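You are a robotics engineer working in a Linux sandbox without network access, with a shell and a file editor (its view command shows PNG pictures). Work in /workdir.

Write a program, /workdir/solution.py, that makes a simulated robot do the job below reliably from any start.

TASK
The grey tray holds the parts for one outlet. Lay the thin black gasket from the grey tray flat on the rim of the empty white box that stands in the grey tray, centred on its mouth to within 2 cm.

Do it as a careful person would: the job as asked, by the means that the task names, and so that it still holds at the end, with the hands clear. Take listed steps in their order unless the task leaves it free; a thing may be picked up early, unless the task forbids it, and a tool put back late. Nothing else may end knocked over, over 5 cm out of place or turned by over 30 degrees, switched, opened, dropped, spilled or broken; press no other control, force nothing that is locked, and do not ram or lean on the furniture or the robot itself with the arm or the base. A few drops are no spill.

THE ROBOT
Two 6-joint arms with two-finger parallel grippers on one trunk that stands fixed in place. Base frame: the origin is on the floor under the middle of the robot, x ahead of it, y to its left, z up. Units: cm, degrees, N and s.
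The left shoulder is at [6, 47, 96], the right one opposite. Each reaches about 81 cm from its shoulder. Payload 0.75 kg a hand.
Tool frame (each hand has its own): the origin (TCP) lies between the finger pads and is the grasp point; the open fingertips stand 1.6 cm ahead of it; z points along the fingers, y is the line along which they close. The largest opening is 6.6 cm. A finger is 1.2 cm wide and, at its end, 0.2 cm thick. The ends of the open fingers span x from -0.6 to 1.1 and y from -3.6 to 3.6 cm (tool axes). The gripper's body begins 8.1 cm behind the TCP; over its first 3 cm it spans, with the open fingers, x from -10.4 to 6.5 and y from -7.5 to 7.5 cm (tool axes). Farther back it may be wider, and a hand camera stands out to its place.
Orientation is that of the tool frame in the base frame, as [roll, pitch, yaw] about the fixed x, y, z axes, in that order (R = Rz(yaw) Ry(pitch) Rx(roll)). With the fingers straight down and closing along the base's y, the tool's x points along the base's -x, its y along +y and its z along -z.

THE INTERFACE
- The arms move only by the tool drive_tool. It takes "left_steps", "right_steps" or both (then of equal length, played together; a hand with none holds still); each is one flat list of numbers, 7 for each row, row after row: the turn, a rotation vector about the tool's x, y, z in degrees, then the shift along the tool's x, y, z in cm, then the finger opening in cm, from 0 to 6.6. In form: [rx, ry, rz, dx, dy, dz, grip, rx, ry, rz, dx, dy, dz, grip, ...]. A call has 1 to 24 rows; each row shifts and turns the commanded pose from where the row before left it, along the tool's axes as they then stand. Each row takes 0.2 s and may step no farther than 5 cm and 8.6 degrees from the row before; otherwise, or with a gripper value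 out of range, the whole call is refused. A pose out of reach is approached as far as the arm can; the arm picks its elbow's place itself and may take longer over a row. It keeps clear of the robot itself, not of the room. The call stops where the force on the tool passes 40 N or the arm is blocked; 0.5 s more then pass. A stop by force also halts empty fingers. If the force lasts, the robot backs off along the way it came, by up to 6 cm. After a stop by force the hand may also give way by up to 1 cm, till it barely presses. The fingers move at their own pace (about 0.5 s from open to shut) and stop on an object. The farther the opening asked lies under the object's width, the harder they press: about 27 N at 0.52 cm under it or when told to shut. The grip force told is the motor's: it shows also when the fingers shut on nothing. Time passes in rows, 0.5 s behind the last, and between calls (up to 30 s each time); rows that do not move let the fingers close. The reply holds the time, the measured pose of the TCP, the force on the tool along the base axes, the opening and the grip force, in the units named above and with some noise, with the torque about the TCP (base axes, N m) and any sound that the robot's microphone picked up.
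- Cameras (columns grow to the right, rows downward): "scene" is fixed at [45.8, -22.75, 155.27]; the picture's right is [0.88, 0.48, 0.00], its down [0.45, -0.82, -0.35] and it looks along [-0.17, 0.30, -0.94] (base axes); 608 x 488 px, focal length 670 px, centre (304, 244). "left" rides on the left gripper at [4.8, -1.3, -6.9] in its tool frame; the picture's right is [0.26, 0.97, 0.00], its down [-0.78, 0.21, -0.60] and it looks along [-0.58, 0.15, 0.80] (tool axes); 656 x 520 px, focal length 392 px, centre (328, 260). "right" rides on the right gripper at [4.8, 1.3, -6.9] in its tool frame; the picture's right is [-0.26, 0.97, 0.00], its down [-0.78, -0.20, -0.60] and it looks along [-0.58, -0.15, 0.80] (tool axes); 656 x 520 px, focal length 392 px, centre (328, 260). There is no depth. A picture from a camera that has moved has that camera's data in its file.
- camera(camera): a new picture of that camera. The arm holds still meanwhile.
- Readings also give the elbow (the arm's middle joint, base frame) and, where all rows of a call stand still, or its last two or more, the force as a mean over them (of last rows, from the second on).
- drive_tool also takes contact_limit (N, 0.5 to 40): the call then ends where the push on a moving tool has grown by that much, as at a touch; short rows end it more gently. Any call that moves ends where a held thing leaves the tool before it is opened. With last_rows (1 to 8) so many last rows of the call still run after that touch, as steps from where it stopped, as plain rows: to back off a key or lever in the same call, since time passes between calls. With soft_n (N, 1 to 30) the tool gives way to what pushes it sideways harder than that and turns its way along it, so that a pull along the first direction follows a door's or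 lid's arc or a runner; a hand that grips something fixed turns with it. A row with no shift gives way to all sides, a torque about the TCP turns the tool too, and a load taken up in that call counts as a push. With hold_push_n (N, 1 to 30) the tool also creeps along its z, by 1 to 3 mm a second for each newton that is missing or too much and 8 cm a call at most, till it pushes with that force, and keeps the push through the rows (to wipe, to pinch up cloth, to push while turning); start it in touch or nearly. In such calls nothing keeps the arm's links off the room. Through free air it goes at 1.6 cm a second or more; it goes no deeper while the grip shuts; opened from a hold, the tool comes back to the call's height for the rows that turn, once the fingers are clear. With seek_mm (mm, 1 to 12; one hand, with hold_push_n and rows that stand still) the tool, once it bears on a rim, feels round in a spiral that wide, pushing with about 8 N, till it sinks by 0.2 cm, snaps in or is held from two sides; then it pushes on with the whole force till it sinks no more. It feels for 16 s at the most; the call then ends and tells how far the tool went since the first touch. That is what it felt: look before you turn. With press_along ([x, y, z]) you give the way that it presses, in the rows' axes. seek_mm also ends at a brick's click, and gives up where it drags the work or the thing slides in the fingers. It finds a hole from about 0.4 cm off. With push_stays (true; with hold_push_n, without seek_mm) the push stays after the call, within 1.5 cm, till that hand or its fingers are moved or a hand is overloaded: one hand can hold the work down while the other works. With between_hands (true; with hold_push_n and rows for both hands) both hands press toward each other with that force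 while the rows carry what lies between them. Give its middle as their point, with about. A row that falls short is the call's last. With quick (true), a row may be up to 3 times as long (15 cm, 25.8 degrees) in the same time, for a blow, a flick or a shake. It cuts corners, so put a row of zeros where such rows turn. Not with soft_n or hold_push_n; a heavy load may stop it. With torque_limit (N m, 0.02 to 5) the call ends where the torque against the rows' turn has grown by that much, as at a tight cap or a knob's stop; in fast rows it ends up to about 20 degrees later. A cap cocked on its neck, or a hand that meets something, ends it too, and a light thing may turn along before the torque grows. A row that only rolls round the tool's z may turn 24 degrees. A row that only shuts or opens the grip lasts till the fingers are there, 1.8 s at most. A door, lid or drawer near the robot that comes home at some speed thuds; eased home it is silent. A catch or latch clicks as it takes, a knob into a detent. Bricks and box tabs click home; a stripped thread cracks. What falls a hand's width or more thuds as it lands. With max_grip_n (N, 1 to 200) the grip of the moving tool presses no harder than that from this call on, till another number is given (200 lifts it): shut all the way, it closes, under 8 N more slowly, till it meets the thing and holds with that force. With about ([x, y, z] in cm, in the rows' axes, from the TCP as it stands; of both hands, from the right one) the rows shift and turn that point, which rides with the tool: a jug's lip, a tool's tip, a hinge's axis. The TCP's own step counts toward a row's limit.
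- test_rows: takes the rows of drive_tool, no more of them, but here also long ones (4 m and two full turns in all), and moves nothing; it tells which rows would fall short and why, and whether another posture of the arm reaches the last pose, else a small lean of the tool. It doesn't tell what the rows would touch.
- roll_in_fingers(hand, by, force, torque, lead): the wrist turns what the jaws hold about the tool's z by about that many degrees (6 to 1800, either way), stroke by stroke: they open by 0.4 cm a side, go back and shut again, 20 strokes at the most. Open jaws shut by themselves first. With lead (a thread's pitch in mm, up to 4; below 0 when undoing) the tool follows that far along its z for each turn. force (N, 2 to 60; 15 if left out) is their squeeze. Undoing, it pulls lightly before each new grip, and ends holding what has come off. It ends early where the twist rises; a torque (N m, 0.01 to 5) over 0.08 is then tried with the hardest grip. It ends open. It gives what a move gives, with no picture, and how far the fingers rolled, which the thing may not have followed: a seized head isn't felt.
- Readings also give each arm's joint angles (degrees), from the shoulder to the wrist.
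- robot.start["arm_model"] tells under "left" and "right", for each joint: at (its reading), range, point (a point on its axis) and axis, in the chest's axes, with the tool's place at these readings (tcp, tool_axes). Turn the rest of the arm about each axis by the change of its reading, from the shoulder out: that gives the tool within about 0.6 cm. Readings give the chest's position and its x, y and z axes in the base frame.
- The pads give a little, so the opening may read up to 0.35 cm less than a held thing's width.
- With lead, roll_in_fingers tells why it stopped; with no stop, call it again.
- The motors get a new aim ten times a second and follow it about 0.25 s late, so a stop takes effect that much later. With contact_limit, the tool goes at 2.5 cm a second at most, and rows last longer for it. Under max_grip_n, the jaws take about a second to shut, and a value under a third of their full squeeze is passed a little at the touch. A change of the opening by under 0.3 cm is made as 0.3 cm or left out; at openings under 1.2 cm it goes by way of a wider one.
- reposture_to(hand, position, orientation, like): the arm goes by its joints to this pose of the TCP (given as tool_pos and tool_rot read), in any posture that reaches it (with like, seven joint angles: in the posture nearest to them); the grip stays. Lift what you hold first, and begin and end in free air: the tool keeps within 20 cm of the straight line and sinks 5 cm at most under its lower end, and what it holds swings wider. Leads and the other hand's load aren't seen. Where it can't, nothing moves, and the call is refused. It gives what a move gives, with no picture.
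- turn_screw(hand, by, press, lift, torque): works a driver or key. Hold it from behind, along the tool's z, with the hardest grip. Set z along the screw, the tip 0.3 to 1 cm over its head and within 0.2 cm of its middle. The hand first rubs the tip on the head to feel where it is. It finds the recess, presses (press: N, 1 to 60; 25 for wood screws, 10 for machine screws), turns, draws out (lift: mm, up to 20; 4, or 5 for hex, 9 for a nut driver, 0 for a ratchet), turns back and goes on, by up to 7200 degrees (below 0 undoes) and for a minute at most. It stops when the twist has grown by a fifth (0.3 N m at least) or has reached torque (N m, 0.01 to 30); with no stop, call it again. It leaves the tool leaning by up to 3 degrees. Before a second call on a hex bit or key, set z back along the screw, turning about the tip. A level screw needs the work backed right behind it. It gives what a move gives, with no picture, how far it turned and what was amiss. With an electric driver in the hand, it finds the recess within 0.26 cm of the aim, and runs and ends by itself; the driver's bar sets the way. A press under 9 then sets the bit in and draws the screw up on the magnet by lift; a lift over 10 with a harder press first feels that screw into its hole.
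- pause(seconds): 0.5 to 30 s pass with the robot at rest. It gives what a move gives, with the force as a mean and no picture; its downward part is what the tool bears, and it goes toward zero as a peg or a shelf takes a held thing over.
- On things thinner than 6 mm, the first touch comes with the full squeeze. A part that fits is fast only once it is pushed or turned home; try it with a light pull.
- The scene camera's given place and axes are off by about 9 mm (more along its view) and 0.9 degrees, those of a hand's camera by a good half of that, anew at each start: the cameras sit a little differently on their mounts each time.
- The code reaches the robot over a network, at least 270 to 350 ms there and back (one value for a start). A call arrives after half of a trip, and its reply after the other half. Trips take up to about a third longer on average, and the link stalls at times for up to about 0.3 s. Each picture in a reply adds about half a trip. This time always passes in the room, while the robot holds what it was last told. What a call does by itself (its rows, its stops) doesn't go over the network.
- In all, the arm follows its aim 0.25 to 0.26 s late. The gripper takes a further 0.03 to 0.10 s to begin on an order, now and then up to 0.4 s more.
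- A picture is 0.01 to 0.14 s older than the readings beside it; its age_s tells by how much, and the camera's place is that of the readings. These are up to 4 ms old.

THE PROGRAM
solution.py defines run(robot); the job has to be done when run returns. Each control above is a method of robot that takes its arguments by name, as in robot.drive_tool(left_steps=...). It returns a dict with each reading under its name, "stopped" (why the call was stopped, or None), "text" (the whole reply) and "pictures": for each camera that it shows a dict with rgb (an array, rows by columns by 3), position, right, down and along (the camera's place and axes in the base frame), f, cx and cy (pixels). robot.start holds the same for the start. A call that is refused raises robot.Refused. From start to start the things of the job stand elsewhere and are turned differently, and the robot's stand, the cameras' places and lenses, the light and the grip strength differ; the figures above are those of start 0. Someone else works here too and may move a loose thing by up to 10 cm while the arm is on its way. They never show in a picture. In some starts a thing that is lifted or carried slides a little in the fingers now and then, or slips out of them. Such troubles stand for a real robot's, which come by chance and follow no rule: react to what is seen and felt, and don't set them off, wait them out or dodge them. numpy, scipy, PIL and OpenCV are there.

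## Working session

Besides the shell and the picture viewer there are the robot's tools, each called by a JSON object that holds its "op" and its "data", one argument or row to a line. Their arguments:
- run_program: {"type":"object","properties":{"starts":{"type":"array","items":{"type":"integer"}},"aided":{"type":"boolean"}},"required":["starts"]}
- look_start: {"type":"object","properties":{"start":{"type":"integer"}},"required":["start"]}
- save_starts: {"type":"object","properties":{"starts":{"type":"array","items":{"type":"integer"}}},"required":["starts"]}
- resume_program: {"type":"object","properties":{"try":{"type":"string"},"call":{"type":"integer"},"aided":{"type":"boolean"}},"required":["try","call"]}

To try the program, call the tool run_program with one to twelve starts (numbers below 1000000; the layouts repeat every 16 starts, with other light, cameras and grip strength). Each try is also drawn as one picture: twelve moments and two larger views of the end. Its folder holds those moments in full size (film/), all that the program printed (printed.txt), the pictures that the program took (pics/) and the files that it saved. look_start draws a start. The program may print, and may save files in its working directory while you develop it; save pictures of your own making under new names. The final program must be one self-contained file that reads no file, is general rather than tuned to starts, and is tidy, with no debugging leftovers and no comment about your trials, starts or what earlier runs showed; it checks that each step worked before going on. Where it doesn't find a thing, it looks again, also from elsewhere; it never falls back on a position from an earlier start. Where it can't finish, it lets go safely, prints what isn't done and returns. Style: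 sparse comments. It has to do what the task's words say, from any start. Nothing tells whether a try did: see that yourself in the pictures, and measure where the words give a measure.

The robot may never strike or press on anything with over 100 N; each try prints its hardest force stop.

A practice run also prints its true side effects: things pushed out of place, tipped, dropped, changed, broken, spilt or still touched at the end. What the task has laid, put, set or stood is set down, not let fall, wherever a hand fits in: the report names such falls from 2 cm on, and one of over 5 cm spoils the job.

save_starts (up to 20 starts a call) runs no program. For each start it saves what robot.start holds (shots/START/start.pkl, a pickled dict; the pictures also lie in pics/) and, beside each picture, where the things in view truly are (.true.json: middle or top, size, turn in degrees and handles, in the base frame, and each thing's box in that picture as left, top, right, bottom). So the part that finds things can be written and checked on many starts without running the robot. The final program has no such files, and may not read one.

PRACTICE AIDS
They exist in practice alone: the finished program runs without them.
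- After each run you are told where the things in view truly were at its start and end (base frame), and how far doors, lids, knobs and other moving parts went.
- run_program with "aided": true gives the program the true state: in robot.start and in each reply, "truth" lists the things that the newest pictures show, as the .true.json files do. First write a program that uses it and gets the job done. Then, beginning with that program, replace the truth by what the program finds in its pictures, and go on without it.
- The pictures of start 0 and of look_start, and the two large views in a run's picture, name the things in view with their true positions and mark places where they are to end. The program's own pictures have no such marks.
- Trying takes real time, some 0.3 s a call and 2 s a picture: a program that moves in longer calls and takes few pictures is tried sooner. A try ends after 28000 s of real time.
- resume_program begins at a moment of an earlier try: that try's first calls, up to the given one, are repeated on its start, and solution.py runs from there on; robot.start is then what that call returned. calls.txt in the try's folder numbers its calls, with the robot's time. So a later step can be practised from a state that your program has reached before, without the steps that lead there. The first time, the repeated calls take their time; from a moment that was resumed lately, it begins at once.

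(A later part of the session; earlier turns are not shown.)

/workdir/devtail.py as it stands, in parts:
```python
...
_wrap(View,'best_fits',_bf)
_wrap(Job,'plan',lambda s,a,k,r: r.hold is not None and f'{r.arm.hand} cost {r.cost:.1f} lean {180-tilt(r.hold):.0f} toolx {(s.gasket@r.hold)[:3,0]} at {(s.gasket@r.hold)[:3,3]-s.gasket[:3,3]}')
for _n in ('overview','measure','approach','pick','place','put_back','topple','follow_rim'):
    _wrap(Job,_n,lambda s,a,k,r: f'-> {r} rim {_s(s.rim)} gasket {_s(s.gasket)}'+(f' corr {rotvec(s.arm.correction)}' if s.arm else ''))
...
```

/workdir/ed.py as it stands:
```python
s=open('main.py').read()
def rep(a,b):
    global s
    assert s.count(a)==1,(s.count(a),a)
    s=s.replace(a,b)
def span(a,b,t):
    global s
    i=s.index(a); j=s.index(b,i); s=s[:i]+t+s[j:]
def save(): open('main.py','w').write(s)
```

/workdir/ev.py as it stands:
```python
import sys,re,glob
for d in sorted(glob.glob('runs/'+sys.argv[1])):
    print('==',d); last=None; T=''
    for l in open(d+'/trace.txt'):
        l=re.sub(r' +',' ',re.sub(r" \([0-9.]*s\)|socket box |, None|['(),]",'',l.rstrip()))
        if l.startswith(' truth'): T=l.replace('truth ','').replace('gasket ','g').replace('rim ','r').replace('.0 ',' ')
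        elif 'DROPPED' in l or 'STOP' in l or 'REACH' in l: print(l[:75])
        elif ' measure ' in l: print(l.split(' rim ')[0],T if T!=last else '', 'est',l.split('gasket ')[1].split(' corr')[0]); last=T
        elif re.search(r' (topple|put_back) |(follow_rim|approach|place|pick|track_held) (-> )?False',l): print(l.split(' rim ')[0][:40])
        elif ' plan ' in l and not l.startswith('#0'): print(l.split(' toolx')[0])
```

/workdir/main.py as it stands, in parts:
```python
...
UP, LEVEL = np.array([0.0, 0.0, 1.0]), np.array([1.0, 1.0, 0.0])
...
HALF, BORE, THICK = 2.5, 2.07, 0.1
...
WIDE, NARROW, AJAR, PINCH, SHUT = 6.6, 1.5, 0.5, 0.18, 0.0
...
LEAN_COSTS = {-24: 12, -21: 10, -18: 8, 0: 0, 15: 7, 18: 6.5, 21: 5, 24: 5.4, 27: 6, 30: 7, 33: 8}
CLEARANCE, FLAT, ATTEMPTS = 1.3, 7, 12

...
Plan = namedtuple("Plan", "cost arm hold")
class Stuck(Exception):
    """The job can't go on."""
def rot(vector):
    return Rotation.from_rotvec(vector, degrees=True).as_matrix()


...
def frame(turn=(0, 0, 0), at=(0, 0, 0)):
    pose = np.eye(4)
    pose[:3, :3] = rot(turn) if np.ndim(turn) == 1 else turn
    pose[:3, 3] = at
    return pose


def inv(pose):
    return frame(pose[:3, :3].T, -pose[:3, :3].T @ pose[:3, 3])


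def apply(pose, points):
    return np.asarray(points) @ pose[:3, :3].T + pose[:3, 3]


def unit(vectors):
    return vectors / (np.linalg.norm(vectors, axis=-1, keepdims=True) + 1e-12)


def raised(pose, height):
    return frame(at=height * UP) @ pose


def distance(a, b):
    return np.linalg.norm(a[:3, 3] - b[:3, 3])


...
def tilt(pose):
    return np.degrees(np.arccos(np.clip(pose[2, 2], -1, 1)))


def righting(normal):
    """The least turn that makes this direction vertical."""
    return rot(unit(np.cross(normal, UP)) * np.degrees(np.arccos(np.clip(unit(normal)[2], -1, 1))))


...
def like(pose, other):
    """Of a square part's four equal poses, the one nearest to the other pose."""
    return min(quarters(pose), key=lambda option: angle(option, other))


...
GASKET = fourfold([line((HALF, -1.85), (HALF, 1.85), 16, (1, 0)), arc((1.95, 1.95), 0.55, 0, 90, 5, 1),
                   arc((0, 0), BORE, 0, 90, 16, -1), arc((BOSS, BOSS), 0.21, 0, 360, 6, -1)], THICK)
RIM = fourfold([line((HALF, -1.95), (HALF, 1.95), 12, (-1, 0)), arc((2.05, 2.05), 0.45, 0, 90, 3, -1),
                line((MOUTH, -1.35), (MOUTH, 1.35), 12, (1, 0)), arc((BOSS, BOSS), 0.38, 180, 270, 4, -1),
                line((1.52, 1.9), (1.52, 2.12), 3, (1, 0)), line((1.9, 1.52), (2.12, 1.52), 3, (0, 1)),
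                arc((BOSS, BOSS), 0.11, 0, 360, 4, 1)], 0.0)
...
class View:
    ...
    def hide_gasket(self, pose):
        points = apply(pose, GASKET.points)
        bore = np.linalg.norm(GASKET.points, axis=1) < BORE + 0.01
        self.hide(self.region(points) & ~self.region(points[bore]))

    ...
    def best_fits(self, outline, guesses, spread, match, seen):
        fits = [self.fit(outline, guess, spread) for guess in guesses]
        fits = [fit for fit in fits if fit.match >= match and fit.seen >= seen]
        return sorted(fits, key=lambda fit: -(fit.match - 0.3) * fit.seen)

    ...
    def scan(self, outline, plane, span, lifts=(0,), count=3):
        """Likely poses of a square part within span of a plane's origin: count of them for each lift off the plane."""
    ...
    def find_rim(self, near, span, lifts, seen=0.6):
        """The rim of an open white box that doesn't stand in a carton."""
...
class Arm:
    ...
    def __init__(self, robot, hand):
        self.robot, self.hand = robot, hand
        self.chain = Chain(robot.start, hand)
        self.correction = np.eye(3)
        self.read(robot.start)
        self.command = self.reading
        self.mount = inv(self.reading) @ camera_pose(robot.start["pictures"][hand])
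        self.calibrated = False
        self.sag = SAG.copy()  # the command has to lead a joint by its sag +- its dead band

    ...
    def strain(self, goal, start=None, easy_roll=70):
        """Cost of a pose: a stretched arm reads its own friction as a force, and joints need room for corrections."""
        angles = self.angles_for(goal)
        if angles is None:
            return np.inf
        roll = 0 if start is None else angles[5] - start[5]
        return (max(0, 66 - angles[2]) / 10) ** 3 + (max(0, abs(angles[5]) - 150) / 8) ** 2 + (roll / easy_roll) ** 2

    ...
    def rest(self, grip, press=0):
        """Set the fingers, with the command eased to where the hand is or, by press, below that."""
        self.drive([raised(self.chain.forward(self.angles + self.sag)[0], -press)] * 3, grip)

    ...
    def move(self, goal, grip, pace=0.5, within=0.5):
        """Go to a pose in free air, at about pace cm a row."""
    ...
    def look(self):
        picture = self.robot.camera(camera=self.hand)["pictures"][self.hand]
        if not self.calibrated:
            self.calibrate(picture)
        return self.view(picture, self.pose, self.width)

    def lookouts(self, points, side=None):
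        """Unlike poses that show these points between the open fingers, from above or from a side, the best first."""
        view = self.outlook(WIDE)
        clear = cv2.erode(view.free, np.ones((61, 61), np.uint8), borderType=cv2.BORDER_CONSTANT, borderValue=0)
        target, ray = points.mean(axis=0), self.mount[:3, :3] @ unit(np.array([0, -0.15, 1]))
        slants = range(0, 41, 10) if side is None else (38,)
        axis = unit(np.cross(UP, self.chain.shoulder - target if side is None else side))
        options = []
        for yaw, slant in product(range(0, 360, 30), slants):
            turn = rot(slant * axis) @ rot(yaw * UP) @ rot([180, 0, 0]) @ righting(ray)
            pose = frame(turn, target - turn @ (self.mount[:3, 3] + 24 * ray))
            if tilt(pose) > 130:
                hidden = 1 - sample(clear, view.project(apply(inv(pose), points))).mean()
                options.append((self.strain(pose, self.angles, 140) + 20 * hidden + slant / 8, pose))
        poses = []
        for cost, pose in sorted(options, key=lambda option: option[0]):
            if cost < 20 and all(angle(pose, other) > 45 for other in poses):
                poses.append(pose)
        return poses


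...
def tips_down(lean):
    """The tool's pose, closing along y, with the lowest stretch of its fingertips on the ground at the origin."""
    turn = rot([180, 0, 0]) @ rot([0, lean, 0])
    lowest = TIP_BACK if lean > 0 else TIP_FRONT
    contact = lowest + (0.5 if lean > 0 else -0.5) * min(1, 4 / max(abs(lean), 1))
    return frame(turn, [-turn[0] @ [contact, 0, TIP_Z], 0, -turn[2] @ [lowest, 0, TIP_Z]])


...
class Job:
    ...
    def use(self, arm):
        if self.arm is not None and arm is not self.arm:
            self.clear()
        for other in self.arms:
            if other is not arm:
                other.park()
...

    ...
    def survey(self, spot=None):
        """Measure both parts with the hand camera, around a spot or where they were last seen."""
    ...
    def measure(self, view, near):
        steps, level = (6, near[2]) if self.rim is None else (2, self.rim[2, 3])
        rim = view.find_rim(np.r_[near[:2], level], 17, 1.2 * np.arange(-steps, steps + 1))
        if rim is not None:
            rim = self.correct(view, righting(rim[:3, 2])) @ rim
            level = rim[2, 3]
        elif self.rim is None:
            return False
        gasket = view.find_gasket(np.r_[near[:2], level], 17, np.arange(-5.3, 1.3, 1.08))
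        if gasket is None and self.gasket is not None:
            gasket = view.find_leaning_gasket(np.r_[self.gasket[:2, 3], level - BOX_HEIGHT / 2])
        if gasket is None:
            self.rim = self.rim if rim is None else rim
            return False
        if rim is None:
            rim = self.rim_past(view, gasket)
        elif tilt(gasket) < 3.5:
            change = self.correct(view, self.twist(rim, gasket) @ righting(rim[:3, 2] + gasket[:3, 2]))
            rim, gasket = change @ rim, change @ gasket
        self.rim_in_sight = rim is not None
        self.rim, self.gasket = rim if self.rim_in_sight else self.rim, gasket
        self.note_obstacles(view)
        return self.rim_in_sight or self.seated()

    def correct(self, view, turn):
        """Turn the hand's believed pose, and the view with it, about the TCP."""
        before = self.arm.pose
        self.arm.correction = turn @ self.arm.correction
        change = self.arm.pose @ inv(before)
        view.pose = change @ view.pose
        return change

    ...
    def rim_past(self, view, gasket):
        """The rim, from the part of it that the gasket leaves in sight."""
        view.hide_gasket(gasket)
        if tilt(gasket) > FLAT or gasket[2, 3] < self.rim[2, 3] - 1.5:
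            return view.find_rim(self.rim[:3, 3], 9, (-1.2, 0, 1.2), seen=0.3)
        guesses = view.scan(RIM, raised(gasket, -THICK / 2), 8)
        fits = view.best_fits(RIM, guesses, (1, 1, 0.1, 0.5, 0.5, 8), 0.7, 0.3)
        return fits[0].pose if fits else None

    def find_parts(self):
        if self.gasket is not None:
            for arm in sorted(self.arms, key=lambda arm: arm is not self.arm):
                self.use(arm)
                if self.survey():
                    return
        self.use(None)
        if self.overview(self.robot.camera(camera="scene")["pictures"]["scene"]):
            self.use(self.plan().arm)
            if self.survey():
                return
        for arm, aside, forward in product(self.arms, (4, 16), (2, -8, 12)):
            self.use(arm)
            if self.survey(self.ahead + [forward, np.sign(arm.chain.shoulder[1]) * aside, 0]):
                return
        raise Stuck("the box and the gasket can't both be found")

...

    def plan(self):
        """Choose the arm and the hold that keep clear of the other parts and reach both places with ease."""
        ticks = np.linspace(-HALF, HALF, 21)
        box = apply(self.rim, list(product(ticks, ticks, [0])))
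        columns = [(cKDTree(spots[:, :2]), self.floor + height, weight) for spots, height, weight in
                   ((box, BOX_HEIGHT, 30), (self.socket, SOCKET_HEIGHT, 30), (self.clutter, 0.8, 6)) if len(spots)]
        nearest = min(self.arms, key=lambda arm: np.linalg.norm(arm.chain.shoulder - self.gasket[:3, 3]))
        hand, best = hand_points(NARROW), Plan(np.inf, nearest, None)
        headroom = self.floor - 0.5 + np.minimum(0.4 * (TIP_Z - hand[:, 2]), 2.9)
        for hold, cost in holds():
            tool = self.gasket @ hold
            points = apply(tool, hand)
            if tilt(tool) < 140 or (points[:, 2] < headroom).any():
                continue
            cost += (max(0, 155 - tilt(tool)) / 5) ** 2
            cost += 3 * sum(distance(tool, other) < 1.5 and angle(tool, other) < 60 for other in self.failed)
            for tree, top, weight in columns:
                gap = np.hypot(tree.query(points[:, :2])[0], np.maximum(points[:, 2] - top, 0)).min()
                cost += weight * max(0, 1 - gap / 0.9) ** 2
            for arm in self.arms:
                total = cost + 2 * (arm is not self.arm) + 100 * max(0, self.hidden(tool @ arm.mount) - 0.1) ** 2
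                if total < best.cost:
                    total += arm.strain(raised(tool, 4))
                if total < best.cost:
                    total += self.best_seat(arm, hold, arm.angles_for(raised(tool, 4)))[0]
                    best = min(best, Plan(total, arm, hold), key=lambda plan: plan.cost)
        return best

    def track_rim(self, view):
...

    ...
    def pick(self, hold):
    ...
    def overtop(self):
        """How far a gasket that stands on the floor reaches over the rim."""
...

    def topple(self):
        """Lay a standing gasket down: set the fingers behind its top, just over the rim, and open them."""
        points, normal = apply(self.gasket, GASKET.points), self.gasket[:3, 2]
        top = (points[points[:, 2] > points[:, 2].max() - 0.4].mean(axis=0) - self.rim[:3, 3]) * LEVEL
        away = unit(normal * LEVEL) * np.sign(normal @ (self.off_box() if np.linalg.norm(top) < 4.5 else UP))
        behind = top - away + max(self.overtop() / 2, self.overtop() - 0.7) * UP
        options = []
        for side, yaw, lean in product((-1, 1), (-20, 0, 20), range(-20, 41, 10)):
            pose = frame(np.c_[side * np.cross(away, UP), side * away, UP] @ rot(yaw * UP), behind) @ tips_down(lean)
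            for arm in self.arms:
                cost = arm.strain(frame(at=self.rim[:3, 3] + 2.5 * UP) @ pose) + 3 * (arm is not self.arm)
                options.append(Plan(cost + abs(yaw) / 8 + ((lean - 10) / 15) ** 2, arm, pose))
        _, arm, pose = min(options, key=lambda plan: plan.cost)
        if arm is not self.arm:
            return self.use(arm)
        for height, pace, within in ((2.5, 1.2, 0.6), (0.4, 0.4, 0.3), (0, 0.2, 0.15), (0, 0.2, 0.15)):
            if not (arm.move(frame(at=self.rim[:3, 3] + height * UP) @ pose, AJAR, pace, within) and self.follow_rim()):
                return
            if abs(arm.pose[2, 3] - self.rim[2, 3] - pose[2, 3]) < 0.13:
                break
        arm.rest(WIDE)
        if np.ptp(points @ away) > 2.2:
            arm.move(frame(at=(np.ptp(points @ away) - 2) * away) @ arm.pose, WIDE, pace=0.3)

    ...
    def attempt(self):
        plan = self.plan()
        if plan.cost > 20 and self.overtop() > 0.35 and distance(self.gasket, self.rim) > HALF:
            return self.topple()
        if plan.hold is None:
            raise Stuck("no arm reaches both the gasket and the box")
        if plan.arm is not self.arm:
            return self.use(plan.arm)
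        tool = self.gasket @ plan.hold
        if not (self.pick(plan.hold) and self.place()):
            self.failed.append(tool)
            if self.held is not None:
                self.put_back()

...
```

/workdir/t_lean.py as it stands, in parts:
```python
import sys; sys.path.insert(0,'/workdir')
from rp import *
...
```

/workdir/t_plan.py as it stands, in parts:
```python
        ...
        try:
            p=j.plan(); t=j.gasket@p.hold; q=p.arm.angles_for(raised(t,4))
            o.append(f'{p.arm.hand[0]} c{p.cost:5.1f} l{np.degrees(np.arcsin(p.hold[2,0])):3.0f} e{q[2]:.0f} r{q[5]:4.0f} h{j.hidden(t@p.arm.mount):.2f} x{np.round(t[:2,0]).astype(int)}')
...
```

```bash
cd /workdir && cat > /tmp/e.py <<'E'
import sys; sys.path.insert(0,'/workdir')
import ed
from ed import *
rep("CLEARANCE, FLAT, ATTEMPTS = 1.3, 7, 12","CLEARANCE, FLAT, ATTEMPTS = 1.3, 10, 12")
rep('''        self.command = self.reading
        self.mount''','''        self.command, self.corrected_at = self.reading, self.angles
        self.mount''')
rep("self.strain(pose, self.angles, 140) + 20 * hidden","self.strain(pose, self.corrected_at, 110) + 20 * hidden")
rep('''        self.arm.correction = turn @ self.arm.correction
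''','''        self.arm.correction, self.arm.corrected_at = turn @ self.arm.correction, self.arm.angles
''')
rep('''            self.rim = self.rim if rim is None else rim
            return False
        if rim is None:
            rim = self.rim_past(view, gasket)
        elif''','''            if rim is not None:
                self.shift_with(rim)
            return False
        if rim is None:
            rim, gasket = self.rim_past(view, gasket)
        elif''')
rep('''    def correct(self, view, turn):''','''    def shift_with(self, rim):
        """Take a new measure of the rim, with the unseen gasket in its old place beside it."""
        if self.gasket is not None:
            rim = like(rim, self.rim)
            self.gasket = rim @ inv(self.rim) @ self.gasket
        self.rim = rim

    def correct(self, view, turn):''')
span('''        """The rim, from the part of it''','''    def find_parts''','''        """The rim, from the part of it that the gasket leaves in sight, and the gasket."""
        view.hide_gasket(gasket)
        if tilt(gasket) > FLAT or gasket[2, 3] < self.rim[2, 3] - 1.5:
            return view.find_rim(self.rim[:3, 3], 9, (-1.2, 0, 1.2), seen=0.3), gasket
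        if tilt(gasket) > 3.5:
            gasket = self.correct(view, righting(gasket[:3, 2])) @ gasket
        guesses = view.scan(RIM, raised(gasket, -THICK / 2), 8)
        fits = view.best_fits(RIM, guesses, (1, 1, 0.1, 0.5, 0.5, 8), 0.7, 0.3)
        return fits[0].pose if fits else None, gasket

''')
ed.s=ed.s.replace("self.use(self.plan().arm)","self.use(self.plan_pick(self.arms).arm)")
rep("    def plan(self):","    def plan_pick(self, arms):")
rep("nearest = min(self.arms,","nearest = min(arms,")
rep('''            for arm in self.arms:
                total =''','''            for arm in arms:
                total =''')
span("    def topple(self):","        points, normal =",'''    def plan_topple(self, arms):
        """Choose the arm and the pose, in the rim's frame, with the fingers behind the top of a standing gasket."""
''')
span("        behind = top - away","        if not (self.pick(",'''        behind = self.rim[:3, 3] + top - away + max(self.overtop() / 2, self.overtop() - 0.7) * UP
        plans = []
        for arm, side, yaw, lean in product(arms, (-1, 1), (-20, 0, 20), range(-20, 41, 10)):
            pose = frame(np.c_[side * np.cross(away, UP), side * away, UP] @ rot(yaw * UP), behind) @ tips_down(lean)
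            cost = arm.strain(raised(pose, 2.5)) + 3 * (arm is not self.arm) + abs(yaw) / 8 + ((lean - 10) / 15) ** 2
            plans.append(Plan(cost, arm, inv(self.rim) @ pose if cost < np.inf else None))
        return min(plans, key=lambda plan: plan.cost)

    def topple(self, hold):
        """Lay a standing gasket down: bring the fingers behind its top, just over the rim, and open them."""
        arm = self.arm
        for height, pace, within in ((2.5, 1.2, 0.6), (0.4, 0.4, 0.3), (0, 0.2, 0.15), (0, 0.2, 0.15)):
            if not arm.move(raised(self.rim @ hold, height), AJAR, pace, within):
                return
            view = arm.look()
            view.hide_gasket(self.gasket)
            rim = self.track_rim(view)
            if rim is None or distance(rim, self.rim) > 2:
                return
            self.shift_with(rim)
            if abs((arm.pose - self.rim @ hold)[2, 3]) < 0.13:
                break
        arm.rest(WIDE)
        away = unit(arm.pose[:3, 1] * LEVEL) * np.sign(arm.pose[:3, 1] @ (self.gasket - arm.pose)[:3, 3])
        farther = np.ptp(apply(self.gasket, GASKET.points) @ away) - 2
        if farther > 0.3:
            arm.move(frame(at=farther * away) @ arm.pose, WIDE, pace=0.3)

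    def choose(self, planner):
        """The planner's best hold. An arm that takes over first measures the parts with its own camera."""
        plan = planner(self.arms)
        if plan.arm is not self.arm:
            self.use(plan.arm)
            self.survey((self.rim + self.gasket)[:3, 3] / 2)
            plan = planner([self.arm])
        if plan.hold is None:
            raise Stuck("no arm reaches both the gasket and the box")
        return plan.hold

    def attempt(self):
        standing = self.overtop() > 0.35 and distance(self.gasket, self.rim) > HALF
        if standing and self.plan_pick(self.arms).cost > 20:
            return self.topple(self.choose(self.plan_topple))
        hold = self.choose(self.plan_pick)
        tool = self.gasket @ hold
''')
rep("self.pick(plan.hold)","self.pick(hold)")
rep('''        away = unit(arm.pose[:3, 1] * LEVEL) * np.sign(arm.pose[:3, 1] @ (self.gasket - arm.pose)[:3, 3])
''','''        away = unit(self.gasket[:3, 2] * LEVEL)
        away *= np.sign(away @ (self.gasket - arm.pose)[:3, 3])
''')
save()
E
python /tmp/e.py; sed -i "s/,'follow_rim'//; s/_wrap(Job,'plan',/_wrap(Job,'plan_topple',lambda s,a,k,r: f'{r.arm.hand} cost {r.cost:.1f}')\n_wrap(Job,'plan_pick',/" devtail.py; sed -i "s/' plan ' in l/' plan' in l/" ev.py; sed -i 's/j.plan()/j.plan_pick(j.arms)/' t_plan.py; python -m pyflakes main.py 2>/dev/null; python t_plan.py | head -2 | cut -c1-60; cat main.py devtail.py > solution.py; echo "_MODE='drop'; _DROPS=3" >> solution.py
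```

```text
 0 [47.7 -5.6] -------------------------------------- | r c 
 1 [ 42.7 -10.6] r c  4.5 l  0 e66 r -41 h0.00 x[ 0 -1] | r 
```

{"op": "run_program", "data": {
  "starts": [26,15,16,11,23],
  "aided": true
}}

```text
start 26: the program ran to its end; ended at 602 s after 196 calls; force stops 0; side effects: parts tray was pushed out of place; picture: runs/020_start26/film.png
truly, at the start (base frame, cm): gasket middle [47.7, -0.6, 78.4], turned -96.0 degrees; socket box rim top [48.5, 5.4, 82.5], turned 168.0 degrees; socket lid middle [47.4, -7.8, 81.8], turned to -0.0 degrees (shut 0.0, open 115.0); lidded socket middle [47.6, -7.8, 80.1], turned -90.0 degrees; screw middle [39.3, -4.9, 78.5], turned 88.0 degrees; screw middle [41.5, -1.6, 78.5], turned -2.0 degrees; grey parts tray middle [44.0, -0.6, 78.7], turned -90.0 degrees; screw middle [40.5, 0.7, 78.5], turned 158.0 degrees; cable gland middle [40.1, 7.2, 79.2], turned 125.0 degrees; socket box middle [48.5, 5.4, 80.4], turned 168.0 degrees; cross-head screwdriver middle [62.0, 23.4, 79.2], turned -96.0 degrees; socket lid middle [65.1, 36.2, 80.5], turned to -0.0 degrees (shut 0.0, open 115.0); gasket middle [65.0, 37.4, 80.5], turned -99.0 degrees; lidded socket middle [64.9, 37.9, 80.5], turned -105.0 degrees; socket with one screw standing middle [65.0, 39.5, 80.5], turned -100.0 degrees; gasket carton front flap middle [72.8, 17.3, 85.8], turned to 8.0 degrees (shut -90.0, open 8.0)
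truly, at the end (base frame, cm): gasket middle [53.2, 0.7, 82.6], turned 169.0 degrees; socket box rim top [53.0, 0.6, 82.5], turned 169.0 degrees; socket box middle [53.0, 0.6, 80.4], turned 169.0 degrees; cable gland middle [44.9, 2.1, 79.2], turned 127.0 degrees; grey parts tray middle [49.2, -5.3, 78.7], turned -87.0 degrees; screw middle [45.2, -4.6, 78.5], turned 14.0 degrees; screw middle [44.5, -5.7, 78.5], turned -129.0 degrees; screw middle [45.6, -6.6, 78.5], turned 167.0 degrees; socket lid middle [52.8, -12.5, 81.8], turned to -0.0 degrees (shut 0.0, open 115.0); lidded socket middle [53.0, -12.5, 80.1], turned -88.0 degrees; screw middle [44.6, -10.1, 78.5], turned 103.0 degrees; cross-head screwdriver middle [62.0, 23.4, 79.2], turned -96.0 degrees; gasket carton front flap middle [72.8, 17.3, 85.8], turned to 8.0 degrees (shut -90.0, open 8.0); gasket carton right flap middle [76.5, 10.1, 85.5], turned to 0.0 degrees (shut -90.0, open 0.0); parts scale tare button middle [58.9, -52.0, 79.9], slid to -0.0 (shut 0.0, open 0.2); gasket middle [77.6, 14.2, 78.6], turned -118.0 degrees
truly, parts that move: socket lid turns from 0 (shut) to 115 (open) degrees: -0 at the start, -0 to -0 on the way, -0 at the end; socket lid turns from 0 (shut) to 115 (open) degrees: -0 at the start, -0 to -0 on the way, -0 at the end; gasket carton front flap turns from -90 (shut) to 8 (open) degrees: 8 at the start, 8 to 8 on the way, 8 at the end; gland carton front flap turns from -90 (shut) to 11 (open) degrees: 11 at the start, 11 to 11 on the way, 11 at the end; socket lid turns from 0 (shut) to 115 (open) degrees: -0 at the start, -0 to -0 on the way, -0 at the end; gasket carton right flap turns from -90 (shut) to 0 (open) degrees: 0 at the start, 0 to 0 on the way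, 0 at the end; socket lid turns from 0 (shut) to 115 (open) degrees: -0 at the start, -0 to -0 on the way, -0 at the end; socket lid turns from 0 (shut) to 115 (open) degrees: -0 at the start, -0 to -0 on the way, -0 at the end
Done: the gasket lies flat on the rim of the box.

start 15: the program ran to its end; ended at 504 s after 142 calls; force stops 0; side effects: none; picture: runs/020_start15/film.png
truly, at the start (base frame, cm): gasket middle [47.7, -5.6, 78.4], turned -96.0 degrees; socket box rim top [46.9, 2.8, 82.5], turned 159.0 degrees; cable gland middle [40.1, 2.2, 79.2], turned 125.0 degrees; socket box middle [46.9, 2.8, 80.4], turned 159.0 degrees; socket lid middle [47.4, -12.8, 81.8], turned to -0.0 degrees (shut 0.0, open 115.0); lidded socket middle [47.6, -12.8, 80.1], turned -90.0 degrees; screw middle [39.3, -9.9, 78.5], turned 88.0 degrees; screw middle [40.5, -4.3, 78.5], turned 158.0 degrees; screw middle [41.5, -6.6, 78.5], turned -2.0 degrees; screw middle [39.5, -5.5, 78.5], turned -87.0 degrees; cross-head screwdriver middle [62.0, 18.4, 79.2], turned -96.0 degrees; grey parts tray middle [44.0, -5.6, 78.7], turned -90.0 degrees; screw middle [63.1, 32.1, 82.4], turned 91.0 degrees; socket lid middle [65.1, 31.2, 80.5], turned to -0.0 degrees (shut 0.0, open 115.0); gasket middle [65.0, 32.4, 80.5], turned -99.0 degrees; lidded socket middle [64.9, 32.9, 80.5], turned -105.0 degrees
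truly, at the end (base frame, cm): gasket middle [45.3, 2.2, 82.6], turned 165.0 degrees; socket box rim top [45.6, 2.0, 82.5], turned 165.0 degrees; socket box middle [45.6, 2.0, 80.4], turned 165.0 degrees; cable gland middle [38.3, 0.8, 79.2], turned 128.0 degrees; screw middle [40.0, -5.8, 78.5], turned 173.0 degrees; grey parts tray middle [43.2, -6.8, 78.7], turned -83.0 degrees; screw middle [38.8, -7.1, 78.5], turned -108.0 degrees; screw middle [40.0, -8.1, 78.5], turned 169.0 degrees; socket lid middle [47.2, -13.4, 81.8], turned to -0.0 degrees (shut 0.0, open 115.0); lidded socket middle [47.4, -13.4, 80.1], turned -82.0 degrees; screw middle [38.3, -10.7, 78.5], turned 153.0 degrees; cross-head screwdriver middle [62.0, 18.4, 79.2], turned -96.0 degrees; lidded socket middle [64.9, 32.9, 80.5], turned -105.0 degrees; socket lid middle [65.1, 31.2, 80.5], turned to -0.0 degrees (shut 0.0, open 115.0); gasket carton front flap middle [72.8, 12.3, 85.8], turned to 8.0 degrees (shut -90.0, open 8.0); gasket carton right flap middle [76.5, 5.1, 85.5], turned to 0.0 degrees (shut -90.0, open 0.0)
truly, parts that move: socket lid turns from 0 (shut) to 115 (open) degrees: -0 at the start, -0 to -0 on the way, -0 at the end; socket lid turns from 0 (shut) to 115 (open) degrees: -0 at the start, -0 to -0 on the way, -0 at the end; socket lid turns from 0 (shut) to 115 (open) degrees: -0 at the start, -0 to -0 on the way, -0 at the end; gasket carton front flap turns from -90 (shut) to 8 (open) degrees: 8 at the start, 8 to 8 on the way, 8 at the end; gasket carton right flap turns from -90 (shut) to 0 (open) degrees: 0 at the start, 0 to 0 on the way, 0 at the end; socket lid turns from 0 (shut) to 115 (open) degrees: -0 at the start, -0 to -0 on the way, -0 at the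 end; screw carton front flap turns from -90 (shut) to 5 (open) degrees: 5 at the start, 5 to 5 on the way, 5 at the end; gland carton front flap turns from -90 (shut) to 11 (open) degrees: 11 at the start, 11 to 11 on the way, 11 at the end
Done: the gasket lies flat on the rim of the box.

start 16: the program ran to its end; ended at 603 s after 154 calls; force stops 0; side effects: none; picture: runs/020_start16/film.png
truly, at the start (base frame, cm): gasket middle [47.7, -5.6, 78.4], turned -96.0 degrees; socket box rim top [46.4, 1.4, 82.5], turned -49.0 degrees; cable gland middle [40.1, 2.2, 79.2], turned 125.0 degrees; socket box middle [46.4, 1.4, 80.4], turned -49.0 degrees; socket lid middle [47.4, -12.8, 81.8], turned to -0.0 degrees (shut 0.0, open 115.0); screw middle [39.3, -9.9, 78.5], turned 88.0 degrees; screw middle [39.5, -5.5, 78.5], turned -87.0 degrees; screw middle [40.5, -4.3, 78.5], turned 158.0 degrees; screw middle [41.5, -6.6, 78.5], turned -2.0 degrees; lidded socket middle [47.6, -12.8, 80.1], turned -90.0 degrees; grey parts tray middle [44.0, -5.6, 78.7], turned -90.0 degrees; cross-head screwdriver middle [62.0, 18.4, 79.2], turned -96.0 degrees; gasket carton front flap middle [72.8, 12.3, 85.8], turned to 8.0 degrees (shut -90.0, open 8.0); socket lid middle [65.1, 31.2, 80.5], turned to -0.0 degrees (shut 0.0, open 115.0); gasket middle [65.0, 32.4, 80.5], turned -99.0 degrees; lidded socket middle [64.9, 32.9, 80.5], turned -105.0 degrees
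truly, at the end (base frame, cm): gasket middle [47.8, 0.6, 82.6], turned 33.0 degrees; socket box rim top [47.8, 0.6, 82.5], turned -57.0 degrees; socket box middle [47.8, 0.6, 80.4], turned -57.0 degrees; socket lid middle [47.7, -12.7, 81.8], turned to -0.0 degrees (shut 0.0, open 115.0); grey parts tray middle [44.4, -5.4, 78.7], turned -90.0 degrees; cable gland middle [40.6, 2.4, 79.2], turned 124.0 degrees; screw middle [40.6, -3.9, 78.5], turned 29.0 degrees; lidded socket middle [47.9, -12.7, 80.1], turned -91.0 degrees; screw middle [41.0, -6.6, 78.5], turned 148.0 degrees; screw middle [39.8, -5.1, 78.5], turned -78.0 degrees; screw middle [39.6, -9.7, 78.5], turned -37.0 degrees; cross-head screwdriver middle [62.0, 18.4, 79.2], turned -96.0 degrees; gasket carton middle [77.5, 11.6, 80.7], turned -98.0 degrees
truly, parts that move: socket lid turns from 0 (shut) to 115 (open) degrees: -0 at the start, -0 to -0 on the way, -0 at the end; gasket carton front flap turns from -90 (shut) to 8 (open) degrees: 8 at the start, 8 to 8 on the way, 8 at the end; socket lid turns from 0 (shut) to 115 (open) degrees: -0 at the start, -0 to -0 on the way, -0 at the end; screw carton front flap turns from -90 (shut) to 5 (open) degrees: 5 at the start, 5 to 5 on the way, 5 at the end; socket lid turns from 0 (shut) to 115 (open) degrees: -0 at the start, -0 to -0 on the way, -0 at the end; gasket carton right flap turns from -90 (shut) to 0 (open) degrees: 0 at the start, 0 to 0 on the way, 0 at the end; socket lid turns from 0 (shut) to 115 (open) degrees: -0 at the start, -0 to -0 on the way, -0 at the end; gland carton front flap turns from -90 (shut) to 11 (open) degrees: 11 at the start, 11 to 11 on the way, 11 at the end
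Done: the gasket lies flat on the rim of the box.

start 11: the program ran to its end; ended at 1121 s after 300 calls; force stops 1, the hardest at 40 N; side effects: gasket doesn't lie flat; picture: runs/020_start11/film.png
truly, at the start (base frame, cm): gasket middle [47.7, -0.6, 78.4], turned -96.0 degrees; socket box rim top [48.4, 5.5, 82.5], turned -107.0 degrees; socket lid middle [47.4, -7.8, 81.8], turned to -0.0 degrees (shut 0.0, open 115.0); screw middle [39.3, -4.9, 78.5], turned 88.0 degrees; cable gland middle [40.1, 7.2, 79.2], turned 125.0 degrees; lidded socket middle [47.6, -7.8, 80.1], turned -90.0 degrees; screw middle [39.5, -0.5, 78.5], turned -87.0 degrees; screw middle [41.5, -1.6, 78.5], turned -2.0 degrees; screw middle [40.5, 0.7, 78.5], turned 158.0 degrees; socket box middle [48.4, 5.5, 80.4], turned -107.0 degrees; grey parts tray middle [44.0, -0.6, 78.7], turned -90.0 degrees; cross-head screwdriver middle [62.0, 23.4, 79.2], turned -96.0 degrees; socket lid middle [65.1, 36.2, 80.5], turned to -0.0 degrees (shut 0.0, open 115.0); gasket middle [65.0, 37.4, 80.5], turned -99.0 degrees; lidded socket middle [64.9, 37.9, 80.5], turned -105.0 degrees; gasket carton front flap middle [72.8, 17.3, 85.8], turned to 8.0 degrees (shut -90.0, open 8.0)
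truly, at the end (base frame, cm): gasket middle [54.9, -2.5, 79.0], turned 96.0 degrees; socket box rim top [53.0, 4.6, 82.5], turned -107.0 degrees; socket lid middle [52.7, -10.0, 81.8], turned to -0.0 degrees (shut 0.0, open 115.0); lidded socket middle [52.9, -10.0, 80.1], turned -96.0 degrees; grey parts tray middle [48.8, -2.3, 78.7], turned -90.0 degrees; screw middle [45.8, -3.3, 78.5], turned 10.0 degrees; screw middle [43.8, -6.6, 78.5], turned 26.0 degrees; screw middle [44.8, -1.1, 78.5], turned 11.0 degrees; screw middle [44.1, -2.2, 78.5], turned -78.0 degrees; socket box middle [53.0, 4.6, 80.4], turned -107.0 degrees; cable gland middle [44.7, 5.4, 79.2], turned 124.0 degrees; cross-head screwdriver middle [62.0, 23.4, 79.2], turned -96.0 degrees; gasket carton right flap middle [76.5, 10.1, 85.5], turned to 0.0 degrees (shut -90.0, open 0.0); gasket carton front flap middle [72.8, 17.3, 85.8], turned to 8.0 degrees (shut -90.0, open 8.0); socket with four started screws middle [81.5, -14.0, 80.1], turned -90.0 degrees; gasket carton middle [77.5, 16.6, 80.7], turned -98.0 degrees
truly, parts that move: socket lid turns from 0 (shut) to 115 (open) degrees: -0 at the start, -0 to -0 on the way, -0 at the end; socket lid turns from 0 (shut) to 115 (open) degrees: -0 at the start, -0 to -0 on the way, -0 at the end; gasket carton front flap turns from -90 (shut) to 8 (open) degrees: 8 at the start, 8 to 8 on the way, 8 at the end; gland carton front flap turns from -90 (shut) to 11 (open) degrees: 11 at the start, 11 to 11 on the way, 11 at the end; gasket carton right flap turns from -90 (shut) to 0 (open) degrees: 0 at the start, 0 to 0 on the way, 0 at the end; socket lid turns from 0 (shut) to 115 (open) degrees: -0 at the start, -0 to -0 on the way,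 -0 at the end; socket lid turns from 0 (shut) to 115 (open) degrees: -0 at the start, -0 to -0 on the way, -0 at the end; socket lid turns from 0 (shut) to 115 (open) degrees: -0 at the start, -0 to -0 on the way, -0 at the end
Not done: the gasket isn't laid on the box, as 12 attempts at it have failed.

start 23: the program ran to its end; ended at 339 s after 107 calls; force stops 0; side effects: none; picture: runs/020_start23/film.png
truly, at the start (base frame, cm): gasket middle [42.7, -0.6, 78.4], turned -96.0 degrees; socket box rim top [43.1, 6.9, 82.5], turned -151.0 degrees; socket lid middle [42.4, -7.8, 81.8], turned to -0.0 degrees (shut 0.0, open 115.0); lidded socket middle [42.6, -7.8, 80.1], turned -90.0 degrees; screw middle [34.3, -4.9, 78.5], turned 88.0 degrees; screw middle [36.5, -1.6, 78.5], turned -2.0 degrees; cable gland middle [35.1, 7.2, 79.2], turned 125.0 degrees; screw middle [34.5, -0.5, 78.5], turned -87.0 degrees; screw middle [35.5, 0.7, 78.5], turned 158.0 degrees; grey parts tray middle [39.0, -0.6, 78.7], turned -90.0 degrees; socket box middle [43.1, 6.9, 80.4], turned -151.0 degrees; cross-head screwdriver middle [57.0, 23.4, 79.2], turned -96.0 degrees; gasket carton front flap middle [67.8, 17.3, 85.8], turned to 8.0 degrees (shut -90.0, open 8.0); socket lid middle [60.1, 36.2, 80.5], turned to -0.0 degrees (shut 0.0, open 115.0); gasket middle [59.9, 37.4, 80.5], turned -99.0 degrees; lidded socket middle [59.9, 37.9, 80.5], turned -105.0 degrees
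truly, at the end (base frame, cm): gasket middle [43.9, 6.4, 82.6], turned -61.0 degrees; socket box rim top [44.0, 6.3, 82.5], turned -151.0 degrees; socket box middle [44.0, 6.3, 80.4], turned -151.0 degrees; cable gland middle [35.8, 6.7, 79.2], turned 124.0 degrees; grey parts tray middle [39.9, -1.1, 78.7], turned -90.0 degrees; screw middle [36.1, 0.1, 78.5], turned 10.0 degrees; socket lid middle [43.2, -8.3, 81.8], turned to -0.0 degrees (shut 0.0, open 115.0); screw middle [37.1, -2.2, 78.5], turned 8.0 degrees; screw middle [35.4, -0.9, 78.5], turned -76.0 degrees; lidded socket middle [43.4, -8.3, 80.1], turned -90.0 degrees; screw middle [35.2, -5.3, 78.5], turned -47.0 degrees; cross-head screwdriver middle [57.0, 23.4, 79.2], turned -96.0 degrees; parts scale tare button middle [53.9, -52.0, 79.9], slid to -0.0 (shut 0.0, open 0.2); parts scale middle [62.5, -46.5, 78.9], turned -90.0 degrees; socket lid middle [60.1, 36.2, 80.5], turned to -0.0 degrees (shut 0.0, open 115.0); socket lid middle [76.4, -32.5, 83.5], turned to -0.0 degrees (shut 0.0, open 115.0)
truly, parts that move: socket lid turns from 0 (shut) to 115 (open) degrees: -0 at the start, -0 to -0 on the way, -0 at the end; gasket carton front flap turns from -90 (shut) to 8 (open) degrees: 8 at the start, 8 to 8 on the way, 8 at the end; socket lid turns from 0 (shut) to 115 (open) degrees: -0 at the start, -0 to -0 on the way, -0 at the end; socket lid turns from 0 (shut) to 115 (open) degrees: -0 at the start, -0 to -0 on the way, -0 at the end; socket lid turns from 0 (shut) to 115 (open) degrees: -0 at the start, -0 to -0 on the way, -0 at the end; gasket carton right flap turns from -90 (shut) to 0 (open) degrees: 0 at the start, 0 to 0 on the way, 0 at the end; socket lid turns from 0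 (shut) to 115 (open) degrees: -0 at the start, -0 to -0 on the way, -0 at the end; socket lid turns from 0 (shut) to 115 (open) degrees: -0 at the start, -0 to -0 on the way, -0 at the end
Done: the gasket lies flat on the rim of the box.
```

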